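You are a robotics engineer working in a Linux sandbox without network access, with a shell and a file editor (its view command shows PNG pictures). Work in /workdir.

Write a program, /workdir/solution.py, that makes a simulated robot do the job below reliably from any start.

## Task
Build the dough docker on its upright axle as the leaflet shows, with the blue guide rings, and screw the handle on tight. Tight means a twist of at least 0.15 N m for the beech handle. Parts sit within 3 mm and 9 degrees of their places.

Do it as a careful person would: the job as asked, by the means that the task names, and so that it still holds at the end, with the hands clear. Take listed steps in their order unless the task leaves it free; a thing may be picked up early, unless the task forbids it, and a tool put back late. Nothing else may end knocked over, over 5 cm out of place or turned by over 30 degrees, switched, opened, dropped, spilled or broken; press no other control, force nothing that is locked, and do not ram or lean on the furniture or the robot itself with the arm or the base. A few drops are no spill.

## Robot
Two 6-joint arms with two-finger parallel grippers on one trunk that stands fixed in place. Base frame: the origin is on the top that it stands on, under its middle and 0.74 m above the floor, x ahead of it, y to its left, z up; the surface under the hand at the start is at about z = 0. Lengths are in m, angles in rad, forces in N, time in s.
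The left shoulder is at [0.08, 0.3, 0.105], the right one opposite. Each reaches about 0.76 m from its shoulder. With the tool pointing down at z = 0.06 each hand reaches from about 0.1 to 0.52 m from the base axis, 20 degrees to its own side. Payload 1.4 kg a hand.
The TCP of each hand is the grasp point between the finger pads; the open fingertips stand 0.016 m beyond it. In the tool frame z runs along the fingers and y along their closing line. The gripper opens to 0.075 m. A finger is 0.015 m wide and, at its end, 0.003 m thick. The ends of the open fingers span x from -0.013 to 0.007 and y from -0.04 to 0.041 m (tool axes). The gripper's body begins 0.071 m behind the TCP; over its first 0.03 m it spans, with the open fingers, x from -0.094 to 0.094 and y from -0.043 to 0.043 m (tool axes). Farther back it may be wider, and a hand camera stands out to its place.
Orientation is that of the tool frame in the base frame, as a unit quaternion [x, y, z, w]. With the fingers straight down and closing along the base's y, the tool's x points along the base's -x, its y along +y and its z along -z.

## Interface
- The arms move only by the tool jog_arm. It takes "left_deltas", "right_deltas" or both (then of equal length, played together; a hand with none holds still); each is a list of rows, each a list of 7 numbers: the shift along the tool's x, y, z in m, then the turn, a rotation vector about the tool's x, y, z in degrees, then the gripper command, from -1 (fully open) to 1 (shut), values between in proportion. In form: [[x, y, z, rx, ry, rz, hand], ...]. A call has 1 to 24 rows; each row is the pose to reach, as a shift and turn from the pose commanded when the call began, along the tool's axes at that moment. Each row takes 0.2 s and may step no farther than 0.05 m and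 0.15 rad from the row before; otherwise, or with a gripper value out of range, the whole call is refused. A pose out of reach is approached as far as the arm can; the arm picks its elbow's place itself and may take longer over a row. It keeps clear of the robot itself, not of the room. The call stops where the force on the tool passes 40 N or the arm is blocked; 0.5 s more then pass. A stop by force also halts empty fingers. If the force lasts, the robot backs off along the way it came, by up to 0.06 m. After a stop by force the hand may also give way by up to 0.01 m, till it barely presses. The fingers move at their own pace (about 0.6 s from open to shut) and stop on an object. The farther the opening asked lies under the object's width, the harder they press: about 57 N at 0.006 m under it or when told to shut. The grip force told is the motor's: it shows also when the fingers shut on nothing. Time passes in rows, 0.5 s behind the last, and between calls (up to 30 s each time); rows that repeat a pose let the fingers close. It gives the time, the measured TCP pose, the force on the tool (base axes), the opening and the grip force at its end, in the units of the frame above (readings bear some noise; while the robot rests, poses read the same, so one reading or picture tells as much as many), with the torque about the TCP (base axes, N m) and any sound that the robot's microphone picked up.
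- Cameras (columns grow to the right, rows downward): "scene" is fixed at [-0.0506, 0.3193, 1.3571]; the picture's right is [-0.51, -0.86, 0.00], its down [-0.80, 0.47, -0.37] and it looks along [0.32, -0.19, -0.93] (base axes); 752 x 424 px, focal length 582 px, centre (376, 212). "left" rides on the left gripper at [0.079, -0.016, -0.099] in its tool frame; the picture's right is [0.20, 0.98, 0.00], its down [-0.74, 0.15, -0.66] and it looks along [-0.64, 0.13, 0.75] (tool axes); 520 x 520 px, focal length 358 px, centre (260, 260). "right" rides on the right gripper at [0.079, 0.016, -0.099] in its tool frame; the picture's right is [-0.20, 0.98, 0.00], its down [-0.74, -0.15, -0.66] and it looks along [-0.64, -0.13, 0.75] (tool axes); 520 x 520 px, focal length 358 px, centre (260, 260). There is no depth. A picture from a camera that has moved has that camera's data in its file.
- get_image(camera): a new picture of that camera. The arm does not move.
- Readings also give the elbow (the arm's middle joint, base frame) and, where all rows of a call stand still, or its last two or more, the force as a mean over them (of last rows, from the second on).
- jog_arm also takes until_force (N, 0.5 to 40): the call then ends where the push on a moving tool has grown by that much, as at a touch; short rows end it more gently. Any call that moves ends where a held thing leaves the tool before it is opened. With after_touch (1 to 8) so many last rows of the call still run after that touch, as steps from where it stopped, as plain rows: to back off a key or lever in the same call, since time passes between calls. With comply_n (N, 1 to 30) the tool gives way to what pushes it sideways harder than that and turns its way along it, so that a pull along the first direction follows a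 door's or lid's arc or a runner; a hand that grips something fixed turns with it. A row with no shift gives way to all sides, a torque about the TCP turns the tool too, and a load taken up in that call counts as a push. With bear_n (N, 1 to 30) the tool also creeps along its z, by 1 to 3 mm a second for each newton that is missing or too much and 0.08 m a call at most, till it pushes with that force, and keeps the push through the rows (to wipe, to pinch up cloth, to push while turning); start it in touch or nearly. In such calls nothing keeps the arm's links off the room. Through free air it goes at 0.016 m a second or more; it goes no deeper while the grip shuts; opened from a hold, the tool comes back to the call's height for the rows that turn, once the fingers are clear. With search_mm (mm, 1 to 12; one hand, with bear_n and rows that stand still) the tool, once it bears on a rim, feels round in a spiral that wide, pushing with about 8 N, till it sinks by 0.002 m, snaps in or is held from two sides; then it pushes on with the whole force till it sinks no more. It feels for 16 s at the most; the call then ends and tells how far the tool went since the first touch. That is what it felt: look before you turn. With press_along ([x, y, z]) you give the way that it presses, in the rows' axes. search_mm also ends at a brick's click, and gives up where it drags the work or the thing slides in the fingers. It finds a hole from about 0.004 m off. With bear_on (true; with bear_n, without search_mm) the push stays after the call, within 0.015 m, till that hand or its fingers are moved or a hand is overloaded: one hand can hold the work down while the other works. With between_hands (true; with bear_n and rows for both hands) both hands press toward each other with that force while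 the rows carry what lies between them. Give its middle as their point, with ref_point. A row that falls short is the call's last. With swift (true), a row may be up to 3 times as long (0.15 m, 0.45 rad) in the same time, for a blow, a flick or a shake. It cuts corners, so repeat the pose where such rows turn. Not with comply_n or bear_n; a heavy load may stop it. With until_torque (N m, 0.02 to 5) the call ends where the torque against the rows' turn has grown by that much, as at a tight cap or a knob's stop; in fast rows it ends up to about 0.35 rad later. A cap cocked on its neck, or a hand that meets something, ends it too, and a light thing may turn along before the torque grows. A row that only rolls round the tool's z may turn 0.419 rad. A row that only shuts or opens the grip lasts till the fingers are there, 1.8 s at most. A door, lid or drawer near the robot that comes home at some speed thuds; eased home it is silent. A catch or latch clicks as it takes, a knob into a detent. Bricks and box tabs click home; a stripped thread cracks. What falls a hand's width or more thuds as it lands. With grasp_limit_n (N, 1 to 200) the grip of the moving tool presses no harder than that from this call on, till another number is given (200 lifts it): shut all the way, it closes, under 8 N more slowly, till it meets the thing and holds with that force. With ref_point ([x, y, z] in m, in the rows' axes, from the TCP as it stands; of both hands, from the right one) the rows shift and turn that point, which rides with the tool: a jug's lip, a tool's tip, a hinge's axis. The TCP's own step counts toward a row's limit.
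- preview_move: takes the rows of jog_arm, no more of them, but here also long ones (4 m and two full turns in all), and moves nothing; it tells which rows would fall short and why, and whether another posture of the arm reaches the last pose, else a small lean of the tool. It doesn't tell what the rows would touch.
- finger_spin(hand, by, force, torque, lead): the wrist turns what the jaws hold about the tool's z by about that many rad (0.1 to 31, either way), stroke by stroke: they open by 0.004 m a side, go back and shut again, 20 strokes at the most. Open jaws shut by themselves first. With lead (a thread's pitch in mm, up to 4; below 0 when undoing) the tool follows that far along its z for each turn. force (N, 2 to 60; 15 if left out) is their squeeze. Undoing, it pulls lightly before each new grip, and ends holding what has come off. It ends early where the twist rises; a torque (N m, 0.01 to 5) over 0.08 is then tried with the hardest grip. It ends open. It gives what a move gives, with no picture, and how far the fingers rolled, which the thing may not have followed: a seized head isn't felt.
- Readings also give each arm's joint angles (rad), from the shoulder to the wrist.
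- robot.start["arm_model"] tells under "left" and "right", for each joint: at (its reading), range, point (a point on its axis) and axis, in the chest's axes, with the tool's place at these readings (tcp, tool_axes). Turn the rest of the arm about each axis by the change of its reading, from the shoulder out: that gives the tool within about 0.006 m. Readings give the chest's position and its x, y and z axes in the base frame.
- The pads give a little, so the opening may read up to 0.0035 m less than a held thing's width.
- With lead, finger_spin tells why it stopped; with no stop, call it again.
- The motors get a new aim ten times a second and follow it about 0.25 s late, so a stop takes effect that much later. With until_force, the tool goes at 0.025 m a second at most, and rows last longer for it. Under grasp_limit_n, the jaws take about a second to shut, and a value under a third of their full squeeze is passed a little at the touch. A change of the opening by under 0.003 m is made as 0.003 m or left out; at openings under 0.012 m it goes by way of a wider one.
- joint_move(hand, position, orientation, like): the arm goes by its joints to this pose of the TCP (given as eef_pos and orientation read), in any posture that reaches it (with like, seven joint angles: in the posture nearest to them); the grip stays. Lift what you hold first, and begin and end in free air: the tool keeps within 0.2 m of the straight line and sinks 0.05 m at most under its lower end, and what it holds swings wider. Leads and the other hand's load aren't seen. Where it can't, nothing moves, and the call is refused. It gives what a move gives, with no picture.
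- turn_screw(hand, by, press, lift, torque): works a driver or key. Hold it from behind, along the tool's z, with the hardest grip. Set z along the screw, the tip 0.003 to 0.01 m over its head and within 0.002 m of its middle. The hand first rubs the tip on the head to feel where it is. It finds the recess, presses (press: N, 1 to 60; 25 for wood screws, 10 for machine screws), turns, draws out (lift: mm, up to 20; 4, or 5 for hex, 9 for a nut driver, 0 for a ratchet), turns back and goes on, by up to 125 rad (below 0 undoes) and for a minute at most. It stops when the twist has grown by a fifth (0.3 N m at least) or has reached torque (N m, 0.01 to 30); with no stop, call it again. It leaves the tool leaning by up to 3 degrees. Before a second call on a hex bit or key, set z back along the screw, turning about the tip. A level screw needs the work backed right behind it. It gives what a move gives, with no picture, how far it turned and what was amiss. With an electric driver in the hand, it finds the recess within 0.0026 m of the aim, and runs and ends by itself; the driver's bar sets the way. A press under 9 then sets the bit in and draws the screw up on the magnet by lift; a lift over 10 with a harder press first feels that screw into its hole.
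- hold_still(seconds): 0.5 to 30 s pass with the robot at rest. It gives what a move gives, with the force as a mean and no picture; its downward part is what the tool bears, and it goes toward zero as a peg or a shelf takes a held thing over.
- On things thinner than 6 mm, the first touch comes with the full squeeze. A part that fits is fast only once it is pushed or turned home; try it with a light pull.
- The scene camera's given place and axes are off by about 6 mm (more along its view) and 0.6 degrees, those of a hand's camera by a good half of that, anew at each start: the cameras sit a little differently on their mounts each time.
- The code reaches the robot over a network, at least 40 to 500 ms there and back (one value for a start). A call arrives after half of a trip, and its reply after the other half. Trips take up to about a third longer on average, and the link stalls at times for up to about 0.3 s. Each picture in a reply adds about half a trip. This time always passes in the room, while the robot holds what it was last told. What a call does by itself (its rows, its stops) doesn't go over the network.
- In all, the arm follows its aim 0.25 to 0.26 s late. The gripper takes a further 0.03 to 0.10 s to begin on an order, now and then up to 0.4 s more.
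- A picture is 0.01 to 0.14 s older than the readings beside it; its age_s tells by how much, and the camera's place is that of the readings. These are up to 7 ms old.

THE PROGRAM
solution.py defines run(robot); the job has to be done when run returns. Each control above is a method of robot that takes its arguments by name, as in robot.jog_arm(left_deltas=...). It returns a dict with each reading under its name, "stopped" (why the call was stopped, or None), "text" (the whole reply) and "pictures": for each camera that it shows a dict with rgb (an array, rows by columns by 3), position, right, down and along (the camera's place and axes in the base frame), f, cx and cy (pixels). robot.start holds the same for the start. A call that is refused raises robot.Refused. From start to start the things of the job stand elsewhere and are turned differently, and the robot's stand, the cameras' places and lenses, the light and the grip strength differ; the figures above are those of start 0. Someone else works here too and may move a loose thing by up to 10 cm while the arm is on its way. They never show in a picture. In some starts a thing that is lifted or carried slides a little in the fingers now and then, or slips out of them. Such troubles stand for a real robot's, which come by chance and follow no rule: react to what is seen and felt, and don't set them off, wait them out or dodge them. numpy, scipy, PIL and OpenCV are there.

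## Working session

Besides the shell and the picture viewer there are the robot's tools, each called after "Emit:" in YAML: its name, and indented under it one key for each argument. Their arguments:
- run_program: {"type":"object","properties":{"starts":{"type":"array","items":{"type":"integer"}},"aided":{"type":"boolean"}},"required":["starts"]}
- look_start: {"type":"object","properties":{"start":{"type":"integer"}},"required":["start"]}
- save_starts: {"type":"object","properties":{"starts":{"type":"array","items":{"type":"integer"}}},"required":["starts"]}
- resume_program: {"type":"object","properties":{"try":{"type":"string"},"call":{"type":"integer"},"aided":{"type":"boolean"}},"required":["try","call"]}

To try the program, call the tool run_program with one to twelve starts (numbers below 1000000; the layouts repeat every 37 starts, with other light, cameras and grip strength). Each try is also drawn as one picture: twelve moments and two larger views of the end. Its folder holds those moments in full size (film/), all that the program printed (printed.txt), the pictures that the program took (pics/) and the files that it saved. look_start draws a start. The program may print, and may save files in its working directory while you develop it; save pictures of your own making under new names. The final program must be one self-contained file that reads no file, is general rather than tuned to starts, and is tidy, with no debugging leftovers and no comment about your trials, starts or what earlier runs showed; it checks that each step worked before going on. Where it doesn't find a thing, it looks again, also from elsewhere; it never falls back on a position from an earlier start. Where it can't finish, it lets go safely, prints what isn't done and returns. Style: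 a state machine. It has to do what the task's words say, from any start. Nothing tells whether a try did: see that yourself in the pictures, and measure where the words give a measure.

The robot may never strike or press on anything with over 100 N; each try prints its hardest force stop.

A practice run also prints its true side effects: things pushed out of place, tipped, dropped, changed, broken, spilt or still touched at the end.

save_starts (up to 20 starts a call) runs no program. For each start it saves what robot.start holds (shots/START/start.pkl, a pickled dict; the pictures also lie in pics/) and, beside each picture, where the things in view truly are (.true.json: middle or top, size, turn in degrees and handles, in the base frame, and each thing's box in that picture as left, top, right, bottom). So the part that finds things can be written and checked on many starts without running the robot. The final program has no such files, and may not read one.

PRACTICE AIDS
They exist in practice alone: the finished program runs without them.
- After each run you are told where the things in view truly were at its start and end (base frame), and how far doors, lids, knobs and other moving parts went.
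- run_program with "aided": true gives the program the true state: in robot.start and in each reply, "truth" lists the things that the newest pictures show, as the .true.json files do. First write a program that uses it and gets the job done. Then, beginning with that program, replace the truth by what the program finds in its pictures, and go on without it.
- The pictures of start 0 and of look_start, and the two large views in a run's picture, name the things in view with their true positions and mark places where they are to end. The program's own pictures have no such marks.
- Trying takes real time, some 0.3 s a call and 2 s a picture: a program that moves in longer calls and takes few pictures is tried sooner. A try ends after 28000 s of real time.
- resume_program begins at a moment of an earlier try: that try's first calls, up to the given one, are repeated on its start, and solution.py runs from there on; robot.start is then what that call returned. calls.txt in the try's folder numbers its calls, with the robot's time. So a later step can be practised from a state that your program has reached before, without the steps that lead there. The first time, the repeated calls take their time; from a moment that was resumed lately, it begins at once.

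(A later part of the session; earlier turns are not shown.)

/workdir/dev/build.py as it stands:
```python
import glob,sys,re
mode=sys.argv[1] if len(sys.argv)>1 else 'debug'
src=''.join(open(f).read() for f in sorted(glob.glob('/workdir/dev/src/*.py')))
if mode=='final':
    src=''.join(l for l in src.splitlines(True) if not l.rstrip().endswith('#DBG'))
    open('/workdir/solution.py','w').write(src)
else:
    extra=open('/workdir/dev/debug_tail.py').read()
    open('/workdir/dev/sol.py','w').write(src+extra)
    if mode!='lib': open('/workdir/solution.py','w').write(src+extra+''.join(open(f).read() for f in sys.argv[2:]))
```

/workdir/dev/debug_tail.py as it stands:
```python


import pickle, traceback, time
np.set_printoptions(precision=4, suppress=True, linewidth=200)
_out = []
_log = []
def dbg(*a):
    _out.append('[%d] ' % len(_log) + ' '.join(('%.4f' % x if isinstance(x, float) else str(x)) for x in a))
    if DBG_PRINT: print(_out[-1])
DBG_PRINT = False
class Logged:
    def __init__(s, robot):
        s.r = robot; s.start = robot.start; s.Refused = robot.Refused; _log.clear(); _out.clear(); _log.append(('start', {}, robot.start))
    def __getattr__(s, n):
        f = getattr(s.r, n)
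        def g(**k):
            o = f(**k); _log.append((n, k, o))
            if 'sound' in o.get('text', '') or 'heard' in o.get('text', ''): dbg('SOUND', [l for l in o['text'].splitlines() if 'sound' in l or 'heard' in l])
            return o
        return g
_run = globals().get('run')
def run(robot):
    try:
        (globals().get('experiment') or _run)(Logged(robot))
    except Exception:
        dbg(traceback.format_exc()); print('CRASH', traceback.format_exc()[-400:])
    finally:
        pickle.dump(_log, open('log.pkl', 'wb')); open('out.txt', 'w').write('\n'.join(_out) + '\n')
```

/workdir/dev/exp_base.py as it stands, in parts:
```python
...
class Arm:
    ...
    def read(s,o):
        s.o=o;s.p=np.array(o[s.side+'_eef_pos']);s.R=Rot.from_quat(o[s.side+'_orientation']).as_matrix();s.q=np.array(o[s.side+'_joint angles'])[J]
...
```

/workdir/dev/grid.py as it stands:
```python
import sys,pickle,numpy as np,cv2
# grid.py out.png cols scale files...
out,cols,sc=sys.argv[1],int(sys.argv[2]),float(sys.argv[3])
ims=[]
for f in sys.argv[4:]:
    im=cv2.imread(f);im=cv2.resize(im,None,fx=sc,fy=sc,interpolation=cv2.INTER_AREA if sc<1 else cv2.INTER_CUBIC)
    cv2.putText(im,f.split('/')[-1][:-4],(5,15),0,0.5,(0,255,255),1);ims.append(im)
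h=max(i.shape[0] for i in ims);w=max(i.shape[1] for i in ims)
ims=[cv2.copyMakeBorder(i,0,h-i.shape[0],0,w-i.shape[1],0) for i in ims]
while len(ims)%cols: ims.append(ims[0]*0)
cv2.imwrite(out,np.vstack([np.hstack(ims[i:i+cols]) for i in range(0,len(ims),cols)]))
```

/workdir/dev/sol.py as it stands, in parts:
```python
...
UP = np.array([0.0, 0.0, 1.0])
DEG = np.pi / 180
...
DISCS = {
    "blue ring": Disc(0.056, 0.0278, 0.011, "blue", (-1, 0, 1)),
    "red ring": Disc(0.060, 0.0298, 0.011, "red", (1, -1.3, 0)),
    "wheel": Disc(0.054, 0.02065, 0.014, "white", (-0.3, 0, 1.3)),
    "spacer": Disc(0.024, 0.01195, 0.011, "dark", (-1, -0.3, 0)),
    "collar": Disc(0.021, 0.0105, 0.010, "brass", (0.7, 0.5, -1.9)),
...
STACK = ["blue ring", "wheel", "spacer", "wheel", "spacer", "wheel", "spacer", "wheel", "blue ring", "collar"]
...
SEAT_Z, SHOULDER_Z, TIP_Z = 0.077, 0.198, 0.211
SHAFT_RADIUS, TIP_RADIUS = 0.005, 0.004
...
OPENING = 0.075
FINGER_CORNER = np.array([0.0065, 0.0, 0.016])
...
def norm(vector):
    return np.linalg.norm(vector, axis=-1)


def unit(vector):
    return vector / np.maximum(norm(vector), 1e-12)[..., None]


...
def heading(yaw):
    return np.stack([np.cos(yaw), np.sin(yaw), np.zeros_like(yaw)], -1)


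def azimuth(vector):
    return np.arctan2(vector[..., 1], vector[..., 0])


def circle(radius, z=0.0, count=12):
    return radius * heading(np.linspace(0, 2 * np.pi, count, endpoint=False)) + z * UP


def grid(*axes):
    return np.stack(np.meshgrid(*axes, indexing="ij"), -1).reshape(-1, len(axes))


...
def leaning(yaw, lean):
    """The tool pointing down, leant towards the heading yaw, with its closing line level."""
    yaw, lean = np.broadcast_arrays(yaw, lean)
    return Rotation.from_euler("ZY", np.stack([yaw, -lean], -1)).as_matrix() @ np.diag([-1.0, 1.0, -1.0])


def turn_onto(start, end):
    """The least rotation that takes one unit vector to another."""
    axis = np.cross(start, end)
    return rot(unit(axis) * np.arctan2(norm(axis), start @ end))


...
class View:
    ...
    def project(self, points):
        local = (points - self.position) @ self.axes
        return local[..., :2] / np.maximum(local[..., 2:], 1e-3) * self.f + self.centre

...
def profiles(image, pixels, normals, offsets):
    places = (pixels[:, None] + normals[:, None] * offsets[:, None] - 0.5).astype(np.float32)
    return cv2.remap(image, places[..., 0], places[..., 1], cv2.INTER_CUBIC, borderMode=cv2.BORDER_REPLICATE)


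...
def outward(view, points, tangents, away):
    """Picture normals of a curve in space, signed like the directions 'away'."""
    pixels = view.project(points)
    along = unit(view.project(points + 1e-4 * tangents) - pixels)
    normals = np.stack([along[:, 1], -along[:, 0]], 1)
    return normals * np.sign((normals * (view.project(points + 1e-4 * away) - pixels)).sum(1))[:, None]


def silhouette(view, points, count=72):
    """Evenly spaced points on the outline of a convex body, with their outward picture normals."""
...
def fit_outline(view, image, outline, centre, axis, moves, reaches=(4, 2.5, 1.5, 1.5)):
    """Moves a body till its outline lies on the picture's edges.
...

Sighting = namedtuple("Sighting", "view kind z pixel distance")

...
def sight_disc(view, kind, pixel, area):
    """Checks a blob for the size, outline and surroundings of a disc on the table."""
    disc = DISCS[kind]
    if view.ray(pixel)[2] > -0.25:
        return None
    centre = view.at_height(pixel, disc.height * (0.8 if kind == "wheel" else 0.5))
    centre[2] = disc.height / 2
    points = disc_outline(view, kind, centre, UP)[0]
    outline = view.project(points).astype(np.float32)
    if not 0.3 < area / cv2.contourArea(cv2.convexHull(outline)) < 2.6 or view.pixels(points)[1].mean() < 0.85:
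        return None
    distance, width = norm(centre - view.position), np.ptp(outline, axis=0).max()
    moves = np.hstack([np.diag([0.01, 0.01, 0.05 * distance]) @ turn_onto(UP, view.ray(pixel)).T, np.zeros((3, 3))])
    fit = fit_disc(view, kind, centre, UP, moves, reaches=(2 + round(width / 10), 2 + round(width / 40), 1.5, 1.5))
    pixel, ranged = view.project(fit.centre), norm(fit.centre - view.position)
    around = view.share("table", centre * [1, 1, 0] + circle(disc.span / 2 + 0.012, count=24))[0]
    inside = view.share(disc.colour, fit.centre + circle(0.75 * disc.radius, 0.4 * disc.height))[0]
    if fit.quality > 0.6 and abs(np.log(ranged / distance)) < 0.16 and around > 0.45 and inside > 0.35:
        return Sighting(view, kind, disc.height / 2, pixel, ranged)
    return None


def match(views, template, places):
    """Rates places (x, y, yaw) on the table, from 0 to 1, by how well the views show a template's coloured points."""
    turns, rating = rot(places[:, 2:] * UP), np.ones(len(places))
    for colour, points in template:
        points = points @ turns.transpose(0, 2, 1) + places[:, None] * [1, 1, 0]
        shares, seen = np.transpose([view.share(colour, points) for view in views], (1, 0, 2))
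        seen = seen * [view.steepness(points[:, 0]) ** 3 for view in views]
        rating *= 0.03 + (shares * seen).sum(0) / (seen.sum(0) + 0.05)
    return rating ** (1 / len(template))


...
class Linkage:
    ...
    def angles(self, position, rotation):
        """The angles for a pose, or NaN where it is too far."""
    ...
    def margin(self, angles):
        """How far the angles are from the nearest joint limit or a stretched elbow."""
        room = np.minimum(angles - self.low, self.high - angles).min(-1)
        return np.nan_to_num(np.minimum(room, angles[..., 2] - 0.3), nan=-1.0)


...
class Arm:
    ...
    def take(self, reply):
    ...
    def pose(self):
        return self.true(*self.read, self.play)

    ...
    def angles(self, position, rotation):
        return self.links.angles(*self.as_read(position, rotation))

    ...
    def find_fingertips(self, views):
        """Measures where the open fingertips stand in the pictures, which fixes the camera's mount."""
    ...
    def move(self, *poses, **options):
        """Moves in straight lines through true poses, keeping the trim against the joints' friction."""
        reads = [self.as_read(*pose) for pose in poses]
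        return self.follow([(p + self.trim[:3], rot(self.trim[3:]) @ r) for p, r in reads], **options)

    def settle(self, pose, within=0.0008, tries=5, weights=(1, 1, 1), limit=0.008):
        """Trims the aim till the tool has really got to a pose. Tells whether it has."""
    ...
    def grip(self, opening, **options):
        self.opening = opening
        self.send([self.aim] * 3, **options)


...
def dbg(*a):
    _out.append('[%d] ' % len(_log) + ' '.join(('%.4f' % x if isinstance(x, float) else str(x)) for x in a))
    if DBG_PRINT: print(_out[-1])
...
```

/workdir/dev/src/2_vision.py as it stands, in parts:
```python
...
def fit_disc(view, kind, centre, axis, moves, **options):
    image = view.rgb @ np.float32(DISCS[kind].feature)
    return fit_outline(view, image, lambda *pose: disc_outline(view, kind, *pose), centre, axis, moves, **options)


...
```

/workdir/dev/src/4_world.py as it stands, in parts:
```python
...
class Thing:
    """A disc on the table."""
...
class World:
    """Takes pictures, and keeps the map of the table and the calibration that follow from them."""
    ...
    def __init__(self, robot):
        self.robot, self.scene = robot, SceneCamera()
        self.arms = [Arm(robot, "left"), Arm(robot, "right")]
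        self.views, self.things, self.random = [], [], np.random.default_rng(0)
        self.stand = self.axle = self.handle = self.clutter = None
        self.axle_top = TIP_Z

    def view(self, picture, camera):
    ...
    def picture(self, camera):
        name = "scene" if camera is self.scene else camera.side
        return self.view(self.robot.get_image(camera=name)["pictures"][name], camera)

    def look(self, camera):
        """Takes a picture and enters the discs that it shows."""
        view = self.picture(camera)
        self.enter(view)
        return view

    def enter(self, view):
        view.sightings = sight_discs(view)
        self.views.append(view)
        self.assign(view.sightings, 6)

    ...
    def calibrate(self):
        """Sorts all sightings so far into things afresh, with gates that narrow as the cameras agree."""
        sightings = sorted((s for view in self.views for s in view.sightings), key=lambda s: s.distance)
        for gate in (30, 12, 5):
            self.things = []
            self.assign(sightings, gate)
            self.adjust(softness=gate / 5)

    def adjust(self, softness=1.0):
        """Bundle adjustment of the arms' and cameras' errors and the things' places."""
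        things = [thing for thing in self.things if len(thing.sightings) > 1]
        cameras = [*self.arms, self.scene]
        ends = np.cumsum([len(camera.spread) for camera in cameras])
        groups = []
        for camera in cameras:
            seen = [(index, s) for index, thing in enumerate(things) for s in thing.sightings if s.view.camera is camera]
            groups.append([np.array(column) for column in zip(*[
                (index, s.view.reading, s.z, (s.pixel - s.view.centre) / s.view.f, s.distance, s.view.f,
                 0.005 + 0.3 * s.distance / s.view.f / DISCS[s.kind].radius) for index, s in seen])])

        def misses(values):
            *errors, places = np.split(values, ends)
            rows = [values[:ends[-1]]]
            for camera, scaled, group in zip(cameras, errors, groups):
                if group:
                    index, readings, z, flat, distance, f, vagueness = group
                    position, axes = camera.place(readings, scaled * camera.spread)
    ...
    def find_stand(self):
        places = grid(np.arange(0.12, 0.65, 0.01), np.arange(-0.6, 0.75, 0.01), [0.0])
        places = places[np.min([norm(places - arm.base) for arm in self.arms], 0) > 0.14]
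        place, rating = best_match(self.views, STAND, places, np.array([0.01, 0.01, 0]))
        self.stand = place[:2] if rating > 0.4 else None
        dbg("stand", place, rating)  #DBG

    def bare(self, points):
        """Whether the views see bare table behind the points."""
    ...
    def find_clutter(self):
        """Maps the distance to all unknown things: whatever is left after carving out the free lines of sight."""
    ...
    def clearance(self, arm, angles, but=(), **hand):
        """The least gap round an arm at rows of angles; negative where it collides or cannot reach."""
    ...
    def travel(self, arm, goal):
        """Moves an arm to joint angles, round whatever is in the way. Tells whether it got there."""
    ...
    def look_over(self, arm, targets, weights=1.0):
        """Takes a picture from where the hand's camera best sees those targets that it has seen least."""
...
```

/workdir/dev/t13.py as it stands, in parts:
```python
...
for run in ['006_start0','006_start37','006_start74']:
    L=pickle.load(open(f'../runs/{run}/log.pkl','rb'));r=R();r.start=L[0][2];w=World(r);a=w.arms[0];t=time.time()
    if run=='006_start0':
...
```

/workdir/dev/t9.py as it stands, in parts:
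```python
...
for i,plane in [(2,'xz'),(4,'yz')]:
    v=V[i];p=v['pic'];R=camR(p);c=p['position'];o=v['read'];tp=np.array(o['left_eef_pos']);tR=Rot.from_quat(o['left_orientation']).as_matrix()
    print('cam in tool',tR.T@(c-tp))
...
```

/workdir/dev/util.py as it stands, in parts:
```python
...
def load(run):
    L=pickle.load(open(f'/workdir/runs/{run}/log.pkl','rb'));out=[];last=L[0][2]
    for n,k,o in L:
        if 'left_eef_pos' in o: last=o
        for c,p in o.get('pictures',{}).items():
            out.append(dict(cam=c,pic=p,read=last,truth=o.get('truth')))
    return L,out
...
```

View /workdir/dev/a.png

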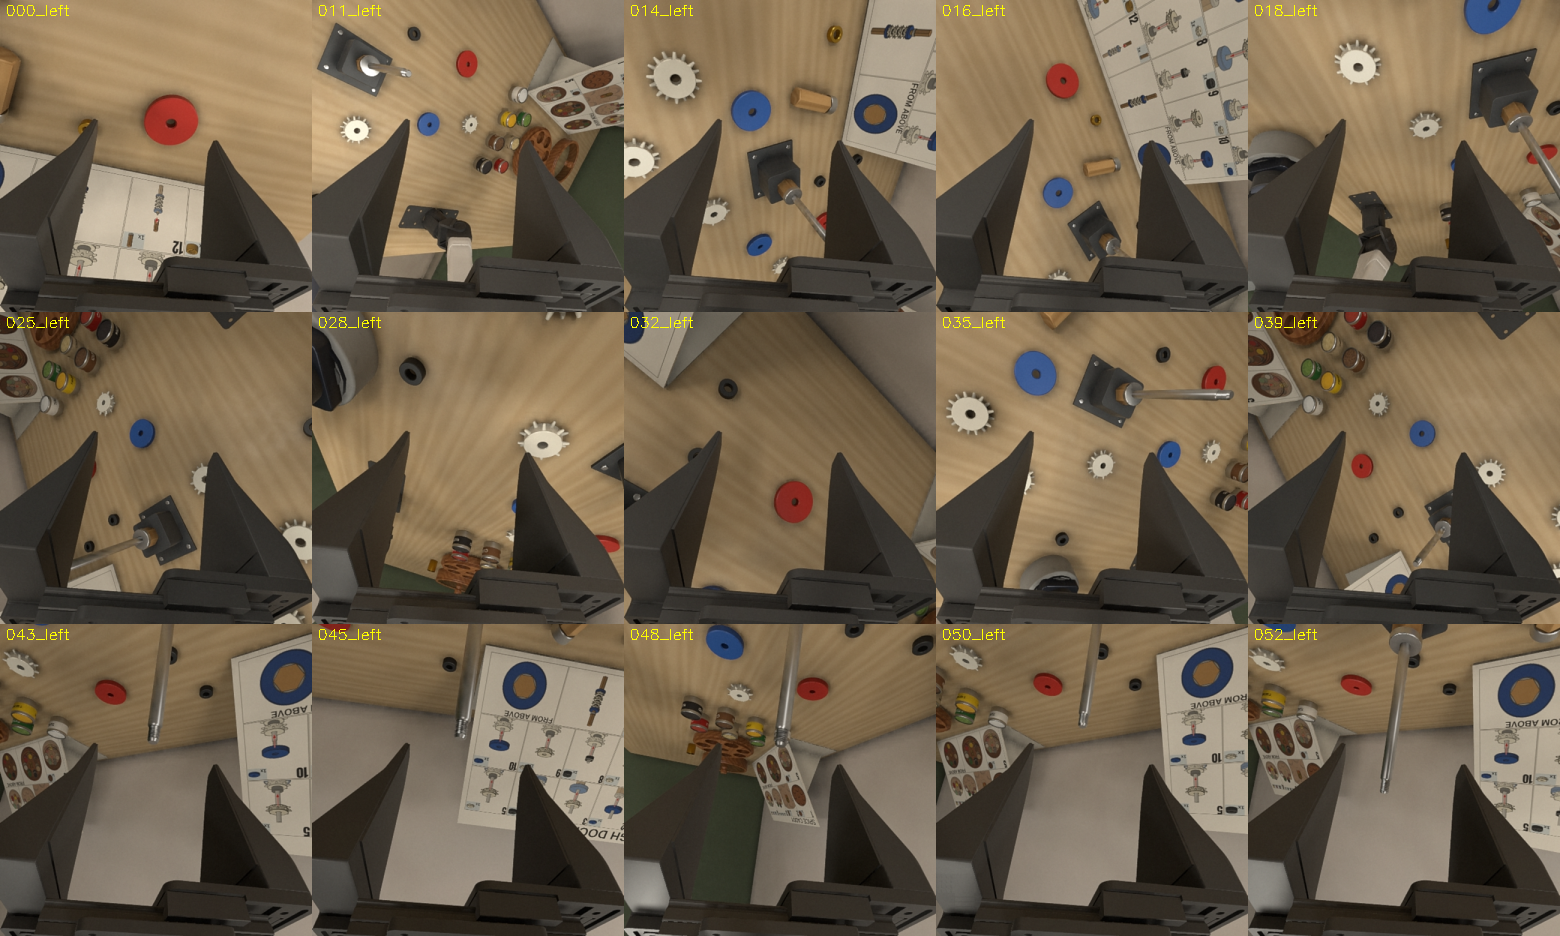

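```bash
cd /workdir/dev; rm -f a.png; python3 - <<'EOF'
import cv2,numpy as np
ims=[]
for n,(x,y) in {'043':(255,150),'045':(250,150),'048':(262,160),'050':(248,140),'052':(230,240),'035':(440,135)}.items():
    im=cv2.imread(f'../runs/009_start0/pics/{n}_left.png')[y-75:y+65,x-35:x+35] if n!='035' else np.rot90(cv2.imread(f'../runs/009_start0/pics/{n}_left.png')[y-35:y+35,x-65:x+75],-1)
    ims.append(cv2.resize(np.ascontiguousarray(im),None,fx=4,fy=4,interpolation=cv2.INTER_CUBIC))
cv2.imwrite('a.png',np.hstack(ims))
EOF
```

```text
(no output)
```

View /workdir/dev/a.png

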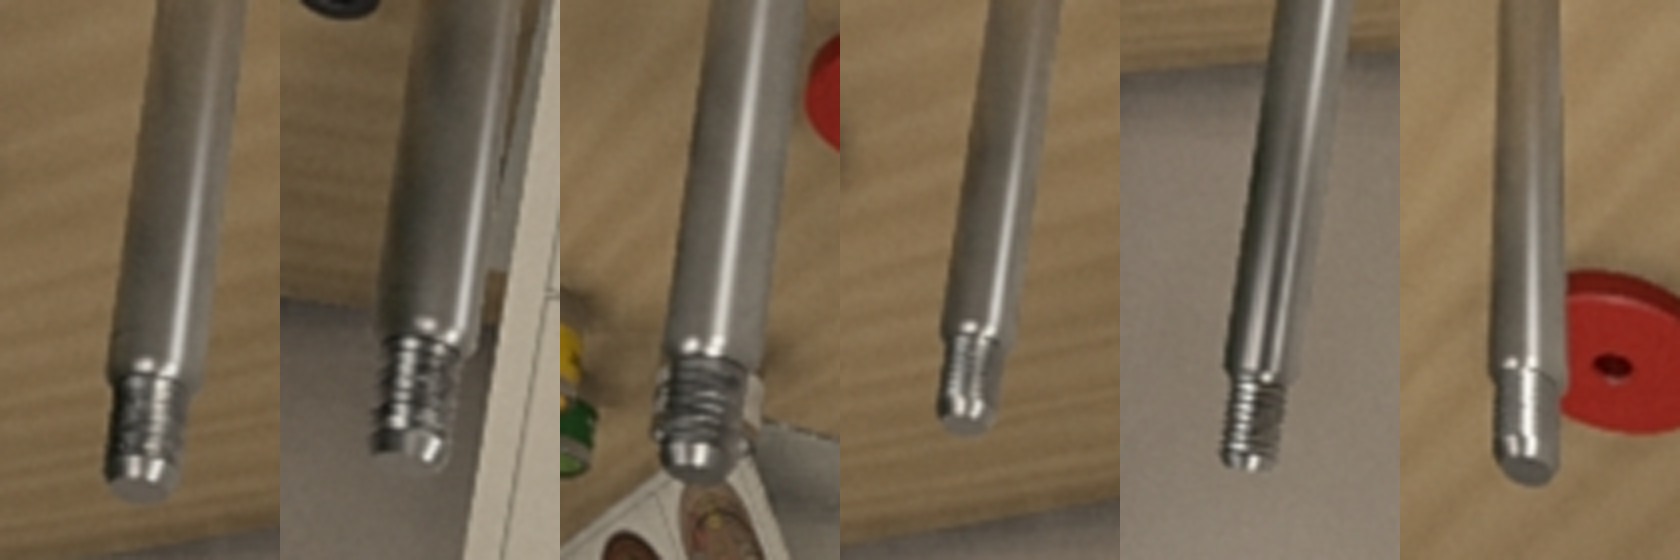

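```bash
cd /workdir/dev; python3 - <<'EOF'
s=open('src/2_vision.py').read()
s=s.replace('Sighting = namedtuple("Sighting", "view kind z pixel distance")','''# Where a point of known height is seen, how far off it looks and by what share that may be wrong.
Sighting = namedtuple("Sighting", "view kind z pixel distance vagueness")''')
s=s.replace('return Sighting(view, kind, disc.height / 2, pixel, ranged)','return Sighting(view, kind, disc.height / 2, pixel, ranged, 0.005 + 0.3 * ranged / view.f / disc.radius)')
s=s.replace('''def match(views''','''def axle_outline(view, tip, axis, length):
    """Both sides of the axle's upper end and the crown of its tip."""
    side = unit(np.cross(axis, tip - view.position))
    depths = np.append(np.linspace(0.002, 0.011, 8), np.linspace(0.016, max(length, 0.017), 24))
    away = np.repeat([side, -side], len(depths), 0)
    depths = np.tile(depths, 2)[:, None]
    points = tip - axis * depths + away * np.where(depths < TIP_Z - SHOULDER_Z, TIP_RADIUS, SHAFT_RADIUS)
    rims = np.vstack([circle(TIP_RADIUS - 0.001, 0, 24), circle(TIP_RADIUS, -0.001, 24), circle(TIP_RADIUS, -0.008, 24)])
    crown, normals = silhouette(view, tip + rims, 40)
    top = np.argsort(normals @ (view.project(tip - 0.001 * axis) - view.project(tip)))[:10]
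    return np.vstack([points, crown[top]]), np.vstack([outward(view, points, axis, away), normals[top]])


def sight_tip(view, tip, length, reach):
    """Finds the axle's tip within a reach of where it is expected; length is how much of the axle is bare."""
    points, normals = axle_outline(view, tip, UP, length)
    if view.pixels(points)[1].mean() < 0.9:
        return None
    distance = norm(tip - view.position)
    logs = np.log(view.rgb + 4)
    image = logs @ np.float32([[15, 15, 15], [90, 0, -90], [0, 0, 0]]).T
    across = unit(np.cross(UP, tip - view.position))
    along = unit(np.cross(tip - view.position, across))
    best = tip
    for direction, span, groups in ((across, reach, [slice(0, 32), slice(32, 64)]),
                                    (along, 0.6 * reach, [slice(0, 8), slice(32, 40), slice(64, 69), slice(69, 74)])):
        shifts = np.arange(-span, span, 0.4 * distance / view.f)[:, None] * direction
        pixels = view.project(points + (best - tip) + shifts[:, None]).reshape(-1, 2)
        values = profiles(image, pixels, np.tile(normals, (len(shifts), 1)), np.array([-1.0, 1.0]))
        change = np.tanh(norm(values[:, 0] - values[:, 1]) / 10).reshape(len(shifts), -1)
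        best = best + shifts[np.prod([change[:, group].mean(1) for group in groups], 0).argmax()]
    moves = np.array([[*0.001 * across, 0, 0, 0], [*0.001 * along, 0, 0, 0], [0, 0, 0, *0.02 * np.cross(UP, across)]])
    fit = fit_outline(view, image, lambda *pose: axle_outline(view, *pose, length), best, UP, moves, reaches=(2, 1.5, 1.5))
    view.dbg_fit = fit  #DBG
    return Sighting(view, "tip", TIP_Z, view.project(fit.centre), distance, 1.0) if fit.quality > 0.6 else None


def match(views''')
open('src/2_vision.py','w').write(s)
s=open('src/4_world.py').read()
s=s.replace('''s.distance, s.view.f,
                 0.005 + 0.3 * s.distance / s.view.f / DISCS[s.kind].radius) for''','''s.distance, s.view.f, s.vagueness)
                for''')
s=s.replace('things = [thing for thing in self.things if len(thing.sightings) > 1]','things = [thing for thing in [*self.things, self.tip] if len(thing.sightings) > 1]')
s=s.replace('''        self.stand = self.axle = self.handle = self.clutter = None
''','''        self.stand = self.handle = self.clutter = None
        self.tip = Thing("tip", None)
''')
open('src/4_world.py','w').write(s)
EOF
cat > replay.py <<'EOF'
import pickle,time,sol,glob,sys
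from sol import *
class R: pass
def replay(run,upto=None,hook=None):
    d=glob.glob(f'/workdir/runs/{run}*')[0]
    L=pickle.load(open(d+'/log.pkl','rb'));r=R();r.start=L[0][2];w=World(r);w.truth={}
    for i,(n,k,o) in enumerate(L[:upto]):
        for t in o.get('truth') or []: w.truth[(t['name'],round(t['centre'][0],2),round(t['centre'][1],2))]=t
        if i==0: continue
        if n=='get_image':
            c=k['camera'];cam=w.scene if c=='scene' else w.arms[c=='right'];v=w.view(o['pictures'][c],cam);v.call=i;w.enter(v)
        elif 'left_eef_pos' in o:
            for a in w.arms: a.take(o)
    return w,L
def crop(v,pts,size=70,scale=4,centre=None):
    px=v.project(pts);c=np.round(px.mean(0) if centre is None else v.project(centre)).astype(int)
    M=np.float32([[scale,0,-(c[0]-size/2-0.5)*scale-0.5],[0,scale,-(c[1]-size/2-0.5)*scale-0.5]])
    im=cv2.warpAffine(v.rgb[...,::-1].clip(0,255).astype(np.uint8),M,(size*scale,size*scale),flags=cv2.INTER_CUBIC)
    for p in px: cv2.circle(im,tuple(np.round((p-c+size/2)*scale-0.5).astype(int).tolist()),1,(0,255,0),-1)
    return im
def sheet(ims,cols,name='a.png'):
    ims=list(ims)
    while len(ims)%cols: ims.append(ims[0]*0)
    cv2.imwrite(name,np.vstack([np.hstack(ims[i:i+cols]) for i in range(0,len(ims),cols)]))
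EOF
cat > t15.py <<'EOF'
from replay import *
w,L=replay('009');a=w.arms[0]
a.find_fingertips([v for v in w.views if v.camera is a]);w.calibrate();w.find_stand();w.tip.xy=w.stand
ims=[]
for reach in (0.012,0.004):
    w.tip.sightings=[]
    for v in w.views[1:]:
        v.dbg_fit=None;s=sight_tip(v,np.append(w.tip.xy,TIP_Z),0.06,reach)
        if s: w.tip.sightings.append(s)
        if v.dbg_fit:
            print(v.call,round(v.dbg_fit.quality,2),end='; ')
            if reach<0.01: ims.append(crop(v,axle_outline(v,*v.dbg_fit[:2],0.06)[0],centre=v.dbg_fit.centre-0.008*UP))
    w.adjust(3);w.adjust();print(w.tip.xy,[(s.view.project(np.append(w.tip.xy,TIP_Z))-s.pixel).round(1).tolist() for s in w.tip.sightings])
print([(t.kind,t.xy.round(4).tolist()) for t in w.things][:4],(a.errors/a.spread).round(1))
sheet(ims,5)
EOF
python3 build.py lib; rm -f a.png; python3 t15.py
```

```text
8 0.73; 27 0.8; 33 0.74; 35 0.73; 37 0.68; 39 0.95; 41 0.58; [0.35   0.0268] [[1.5, 1.7], [-0.3, -0.1], [-0.1, 1.2], [-0.2, 19.1], [-0.1, 0.1], [0.4, -1.0]]
8 0.8; 27 0.91; 33 0.92; 35 0.53; 37 0.85; 39 1.0; 41 0.61; [0.3499 0.0266] [[1.2, 1.6], [-0.5, -0.2], [-0.2, 1.0], [0.1, 0.1], [0.4, -1.2], [-0.8, 3.9]]
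[('spacer', [0.0789, 0.0017]), ('wheel', [0.2409, 0.2017]), ('wheel', [0.1688, 0.1172]), ('spacer', [0.547, -0.0196])] [-0.1 -0.4  0.3  0.6 -0.1  0.   0.4  0.1  0.3 -3.1 -0.8  0.3 -0.1  0.1  0.8 -0.4  0.8 -0.2  0.2 -0.1  0.6  0.2]
```

View /workdir/dev/a.png

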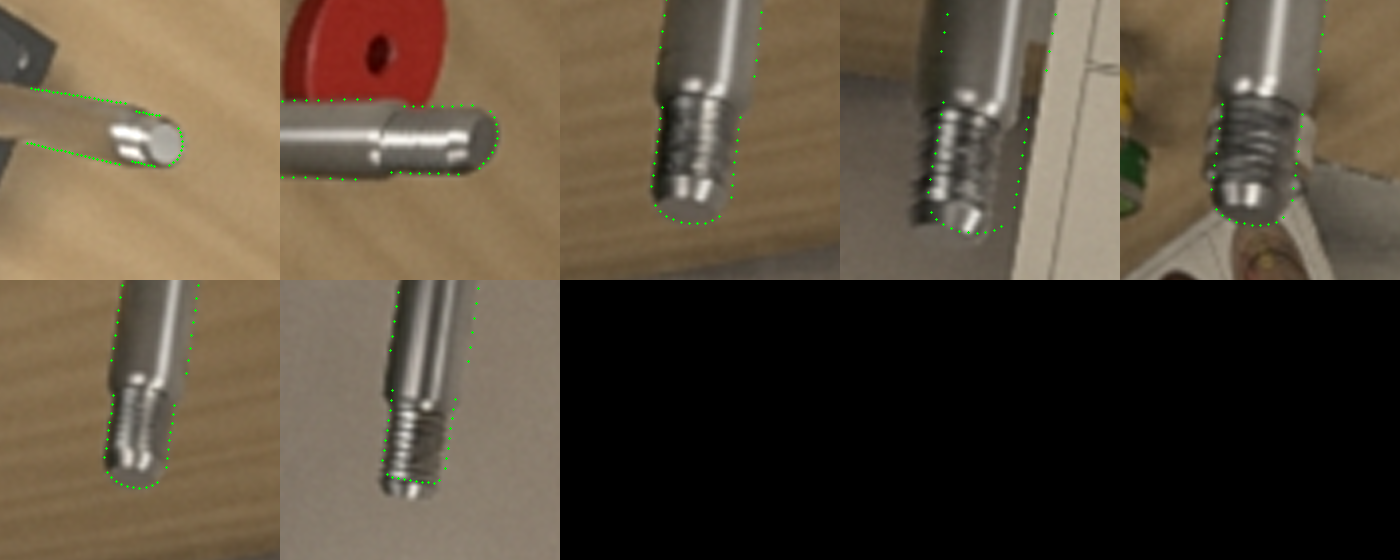

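```bash
cd /workdir/dev; sed -i 's/distance, 1.0) if fit.quality > 0.6 else None/distance, 1.0) if fit.quality > 0.75 else None/' src/2_vision.py
cat > x2.py <<'EOF'


def prepare(robot):
    w = World(robot)
    for arm in w.arms:
        position, rotation = arm.pose
        out = azimuth(position - arm.base)
        arm.move((position * [1, 1, 0] + 0.17 * UP, leaning(out, 12 * DEG)), (position * [1, 1, 0] + 0.32 * UP, leaning(out, 45 * DEG)))
        goal = arm.angles(arm.base + 0.2 * heading(np.array(arm.mirror[1] * 60 * DEG)) + 0.33 * UP, leaning(arm.mirror[1] * 60 * DEG, 50 * DEG))
        w.travel(arm, goal)
    w.look(w.scene)
    w.find_stand(); w.find_clutter()
    arm = w.arms[0]
    cells = grid(np.arange(0.05, 0.65, 0.05), np.arange(-0.6, 0.9, 0.05), [0.0])
    cells = cells[norm(cells[:, :2] - w.stand) < 0.42]
    for i in range(9):
        things = np.array([t.centre for t in w.things])
        v = w.look_over(arm, np.vstack([cells, things]), np.repeat([1.0, 8.0], [len(cells), len(things)]))
        if i == 4:
            arm.find_fingertips([v for v in w.views if v.camera is arm]); w.calibrate(); w.find_stand(); w.find_clutter()
    w.calibrate(); w.find_stand(); w.find_clutter()
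    for r, az, z, lean in [(0.0, 35, 0.265, 40), (0.0, -35, 0.265, 40), (-0.03, 0, 0.27, 36), (0.0, 0, 0.24, 33)]:
        yaw = azimuth(np.append(w.stand, 0) - arm.base) + az * DEG
        goal = arm.angles(np.append(w.stand, z) + r * heading(yaw), leaning(yaw, lean * DEG))
        if arm.links.margin(goal) > 0.02 and w.travel(arm, goal):
            w.look(arm)
    w.tip.xy = w.stand
    for reach in (0.012, 0.004):
        w.tip.sightings = [s for v in w.views[1:] if (s := sight_tip(v, np.append(w.tip.xy, TIP_Z), 0.06, reach))]
        w.adjust(3); w.adjust()
    dbg('tip', w.tip.xy, [(s.view.project(np.append(w.tip.xy, TIP_Z)) - s.pixel).round(1).tolist() for s in w.tip.sightings])
    return w, arm


def xpick(w, arm, thing, lean):
    disc = DISCS[thing.kind]
    out = azimuth(thing.centre - arm.base)
    yaws = out + np.arange(-70, 71, 7) * DEG
    Rs = leaning(yaws, lean)
    def at(c, yaw, R): return c - disc.height / 2 * UP + 0.0012 * UP - 0.0015 * heading(yaw) - R @ FINGER_CORNER
    opening = min(OPENING, disc.span + 0.022)
    gaps = w.clearance(arm, arm.angles(at(thing.centre, yaws, Rs), Rs), but=(thing, 'table'), opening=opening)
    i = np.argmax(np.minimum(gaps, 0.012) - 0.003 * abs(yaws - out)); yaw, R = yaws[i], Rs[i]
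    dbg('pick', thing.kind, thing.xy, (gaps * 1e3).round(), (yaw - out) / DEG)
    w.travel(arm, arm.angles(at(thing.centre, yaw, R) + 0.05 * UP, R))
    arm.grip(opening)
    c = thing.centre
    moves = np.hstack([np.diag([0.004, 0.004, 0.001]), np.zeros((3, 3))])
    for h in (0.05, 0.016):
        arm.move((at(c, yaw, R) + h * UP, R)); arm.settle((at(c, yaw, R) + h * UP, R), within=0.0015)
        v = w.picture(arm)
        f = fit_disc(v, thing.kind, c, UP, moves, reaches=(8, 4, 2, 1.5)); dbg(' fit', ((f.centre - thing.centre) * 1e3).round(2), f.quality); c = f.centre
    arm.move((at(c, yaw, R) + 0.001 * UP, R), step=0.006)
    ok = arm.settle((at(c, yaw, R), R))
    dbg(' at', ok, ((arm.pose[0] - at(c, yaw, R)) * 1e3).round(1), arm.force)
    p0 = arm.pose[0]
    arm.grip(0.0)
    p, Rr = arm.pose
    dbg(' shut', arm.width, ((p - p0) * 1e3).round(1), arm.force)
    local = Rr.T @ (c - p) * [1, 0, 1]; axis = unit(Rr.T @ UP * [1, 0, 1])
    w.picture(arm)
    thing.present = False
    arm.opening_held = arm.width
    arm.move((at(c, yaw, R) + 0.06 * UP, R), step=0.015)
    return local, axis


def xthread(w, arm, kind, local, axis, lean, seat, offsets):
    disc = DISCS[kind]; tip = np.append(w.tip.xy, TIP_Z)
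    yaw = azimuth(tip - arm.base); R = leaning(yaw, lean); R = turn_onto(R @ axis, UP) @ R
    def at(h, o=(0, 0)): return tip + (h + disc.height / 2) * UP - R @ local + o[0] * heading(yaw) + o[1] * np.cross(UP, heading(yaw)), R
    arm.load = np.array([[*local, disc.span / 2]])
    dbg('travel', w.travel(arm, arm.angles(*at(0.045))))
    arm.move(at(0.018)); arm.settle(at(0.018))
    v = w.picture(arm); s = sight_tip(v, tip, 0.04, 0.004)
    dbg('hover', arm.width, s and (s.pixel - v.project(tip)).round(1))
    for o in offsets:
        o = np.array(o) * 1e-3
        arm.move(at(0.004, o), step=0.006); ok = arm.settle(at(0.004, o), within=0.0005)
        log = [ok]
        for h in (-0.004, -0.012, -0.022):
            arm.move(at(h, o), step=0.004)
            e = arm.pose[0] - at(h, o)[0]
            log.append(((np.array([e @ heading(yaw), e @ np.cross(UP, heading(yaw)), e[2]]) * 1e3).round(1).tolist(), arm.force.round().tolist()))
            if e[2] > 0.005: break
        dbg('off', o * 1e3, log)
        if o.any():
            w.picture(arm); arm.move(at(0.006, o), step=0.006)
    low = max(seat + 0.002, TIP_Z - 0.07 - disc.height / 2) - TIP_Z
    arm.move(at(low), step=0.008); dbg('low', ((arm.pose[0] - at(low)[0]) * 1e3).round(1), arm.force)
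    w.picture(arm)
    arm.grip(min(OPENING, disc.span + 0.022)); arm.load = np.zeros((0, 4))
    w.picture(arm)
    arm.move(at(0.04), step=0.015)


def experiment(robot):
    w, arm = prepare(robot)
    seat = SEAT_Z
    for kind, offsets in zip(STACK[:3], [[(0, 0)], [(0, 2), (0, 0)], [(0, 1.5), (0, -2.5), (2.5, 0), (0, 0)]]):
        thing = min((t for t in w.things if t.present and t.kind == kind and len(t.sightings) > 1), key=lambda t: abs(norm(t.centre - arm.base) - 0.36))
        local, axis = xpick(w, arm, thing, 33 * DEG)
        xthread(w, arm, kind, local, axis, 33 * DEG, seat, offsets)
        seat += DISCS[kind].height
EOF
python3 build.py debug x2.py
```

```text
(no output)
```

Emit:
run_program:
  starts: [0]

```text
start 0: the program ran to its end; ended at 222 s after 187 calls; force stops 0; side effects: none; picture: runs/010_start0/film.png
truly, at the start (base frame, m): blue guide ring middle [0.329, 0.146, 0.006], turned -178.0 degrees; white studded wheel middle [0.357, -0.271, 0.007], turned 144.0 degrees; black spacer middle [0.458, -0.037, 0.006], turned 133.0 degrees; white studded wheel middle [0.176, 0.12, 0.007], turned 116.0 degrees; black spacer middle [0.087, 0.005, 0.006], turned 108.0 degrees; white studded wheel middle [0.247, 0.203, 0.007], turned 8.0 degrees; black spacer middle [0.554, -0.016, 0.006], turned 141.0 degrees; white studded wheel middle [0.242, -0.009, 0.007], turned -172.0 degrees; blue guide ring middle [0.31, -0.152, 0.006], turned -151.0 degrees; brass collar middle [0.464, 0.229, 0.005], turned -63.0 degrees; beech handle middle [0.427, 0.143, 0.015], turned 158.0 degrees; red guide ring middle [0.435, 0.32, 0.006], turned 90.0 degrees; yellow turmeric pot middle [0.425, -0.39, 0.021], turned 0.0 degrees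; brown cumin pot middle [0.345, -0.385, 0.021], turned 0.0 degrees; white salt pot middle [0.505, -0.385, 0.021], turned 0.0 degrees; red guide ring middle [0.48, -0.18, 0.006], turned 90.0 degrees
truly, at the end (base frame, m): blue guide ring middle [0.354, 0.031, 0.083], turned -135.0 degrees; white studded wheel middle [0.357, -0.271, 0.007], turned 144.0 degrees; black spacer middle [0.355, 0.03, 0.108], turned 169.0 degrees; white studded wheel middle [0.176, 0.12, 0.007], turned 116.0 degrees; black spacer middle [0.087, 0.005, 0.006], turned 108.0 degrees; black spacer middle [0.554, -0.016, 0.006], turned 141.0 degrees; white studded wheel middle [0.355, 0.031, 0.095], turned -157.0 degrees; blue guide ring middle [0.31, -0.152, 0.006], turned -151.0 degrees; brass collar middle [0.464, 0.229, 0.005], turned -63.0 degrees; beech handle middle [0.427, 0.143, 0.015], turned 158.0 degrees; docker axle middle [0.355, 0.03, 0.108], turned -90.0 degrees; red chilli pot middle [0.285, -0.46, 0.021], turned 0.0 degrees; black mustard pot middle [0.265, -0.38, 0.021], turned 0.0 degrees; red guide ring middle [0.48, -0.18, 0.006], turned 90.0 degrees; dough docker leaflet middle [0.614, 0.243, 0.133], turned -94.0 degrees; brown cumin pot middle [0.345, -0.385, 0.021], turned 0.0 degrees
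```

```bash
cd /workdir; cat runs/010_start0/out.txt | cut -c1-400; cd dev; rm -f a.png; python3 grid.py a.png 7 0.48 $(ls ../runs/010_start0/pics/*left.png | tail -n +15)
```

```text
[6] stand [0.3308 0.03   0.    ] 0.5271
[17] stand [0.348  0.0376 0.    ] 0.7452
[28] stand [0.3496 0.0378 0.    ] 0.7282
[36] tip [0.3496 0.0259] [[-0.1, 0.9], [-1.0, -0.1], [1.6, -0.6], [0.1, 0.1], [0.3, 0.0], [-0.3, -0.4], [0.5, 1.2]]
[36] pick blue ring [0.3236 0.1424] [  5.   7.  10.  10.   4.   1.  -0.   1.   4.   3.   3.   1.  -1.   0.   4.   9.   3.  -6. -16. -25. -34.] -56.0000
[41]  fit [-0.79  1.12  1.1 ] 0.9861
[44]  fit [-0.87  0.59  1.03] 0.9722
[47]  at True [ 0.1 -0.5 -0.5] [ 2.2 -0.9  3.6]
[48]  shut 0.0547 [-0.4 -0.1 -0.1] [ 0.3 -0.2  1.9]
[52] travel True
[59] hover 0.0547 [1.3 3.2]
[63] off [0. 0.] [True, ([-0.7, 0.1, -0.4], [3.0, -3.0, 4.0]), ([-0.2, 0.4, -0.3], [3.0, -4.0, 3.0]), ([-0.1, 0.3, 0.1], [4.0, -3.0, 3.0])]
[64] low [-1.   1.2 -0.3] [ 2.7 -2.6  1.5]
[68] pick wheel [ 0.2356 -0.0125] [-3. -2.  1.  6. 12. 20. 20. 20. 22. 24. 24. 21. 17. 15. 15. 17. 22. 27. 28. 31. 33.] 0.0000
[74]  fit [-0.6   0.5  -0.42] 0.9524
[77]  fit [-0.46  0.51 -0.37] 0.8095
[79]  at True [-0.4 -0.5  0.1] [0.3 0.  4.6]
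[80]  shut 0.0530 [ 0.3 -1.  -0.2] [ 1.3 -1.1  2.3]
[84] travel True
[88] hover 0.0530 [-1.3 -0.7]
[97] off [0. 2.] [False, ([0.3, 0.5, 0.1], [2.0, -4.0, 3.0]), ([0.5, 0.2, -0.2], [5.0, -4.0, 5.0]), ([0.1, -0.1, 0.2], [3.0, -2.0, 3.0])]
[108] off [0. 0.] [False, ([1.0, -0.4, 0.9], [4.0, -3.0, 4.0]), ([1.6, -0.7, -2.6], [2.0, -2.0, 2.0]), ([1.5, -0.7, -3.1], [2.0, -1.0, 2.0])]
[109] low [ 0.3 -1.2 -3. ] [ 4.4 -3.4  2.3]
[113] pick spacer [ 0.4514 -0.0411] [ -5.   6.   9.   5.   8.  13.  -1. -11. -26. -39. -39. -29. -17.  -3.   4.  10.  18.  20.  21.  22.  20.] -35.0000
[122]  fit [-1.48  1.16  0.98] 1.0000
[127]  fit [-2.55  0.74  0.88] 1.0000
[133]  at True [ 0.  -0.2 -0.6] [-4.6  3.6 -0.2]
[134]  shut 0.0228 [-0.1 -0.3  0.1] [-4.1  3.1 -0.1]
[138] travel True
[145] hover 0.0228 [ 0.7 -1.6]
[153] off [0.  1.5] [False, ([3.7, 0.9, 4.4], [4.0, -4.0, 7.0]), ([4.3, 1.0, 12.0], [2.0, -2.0, 6.0])]
[163] off [ 0.  -2.5] [False, ([5.2, 0.1, 4.4], [4.0, -2.0, 5.0]), ([6.4, -0.1, 11.8], [2.0, -3.0, 7.0])]
[173] off [2.5 0. ] [False, ([1.3, 0.4, 4.2], [4.0, -3.0, 5.0]), ([4.2, 0.6, 12.0], [2.0, -3.0, 6.0])]
[183] off [0. 0.] [True, ([1.2, 0.1, -1.6], [3.0, -2.0, 3.0]), ([0.8, 0.3, -1.8], [3.0, -2.0, 3.0]), ([1.4, 0.3, -1.6], [3.0, -2.0, 3.0])]
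[184] low [ 0.9 -0.4 -0.6] [ 5.4 -3.9  3.6]
```

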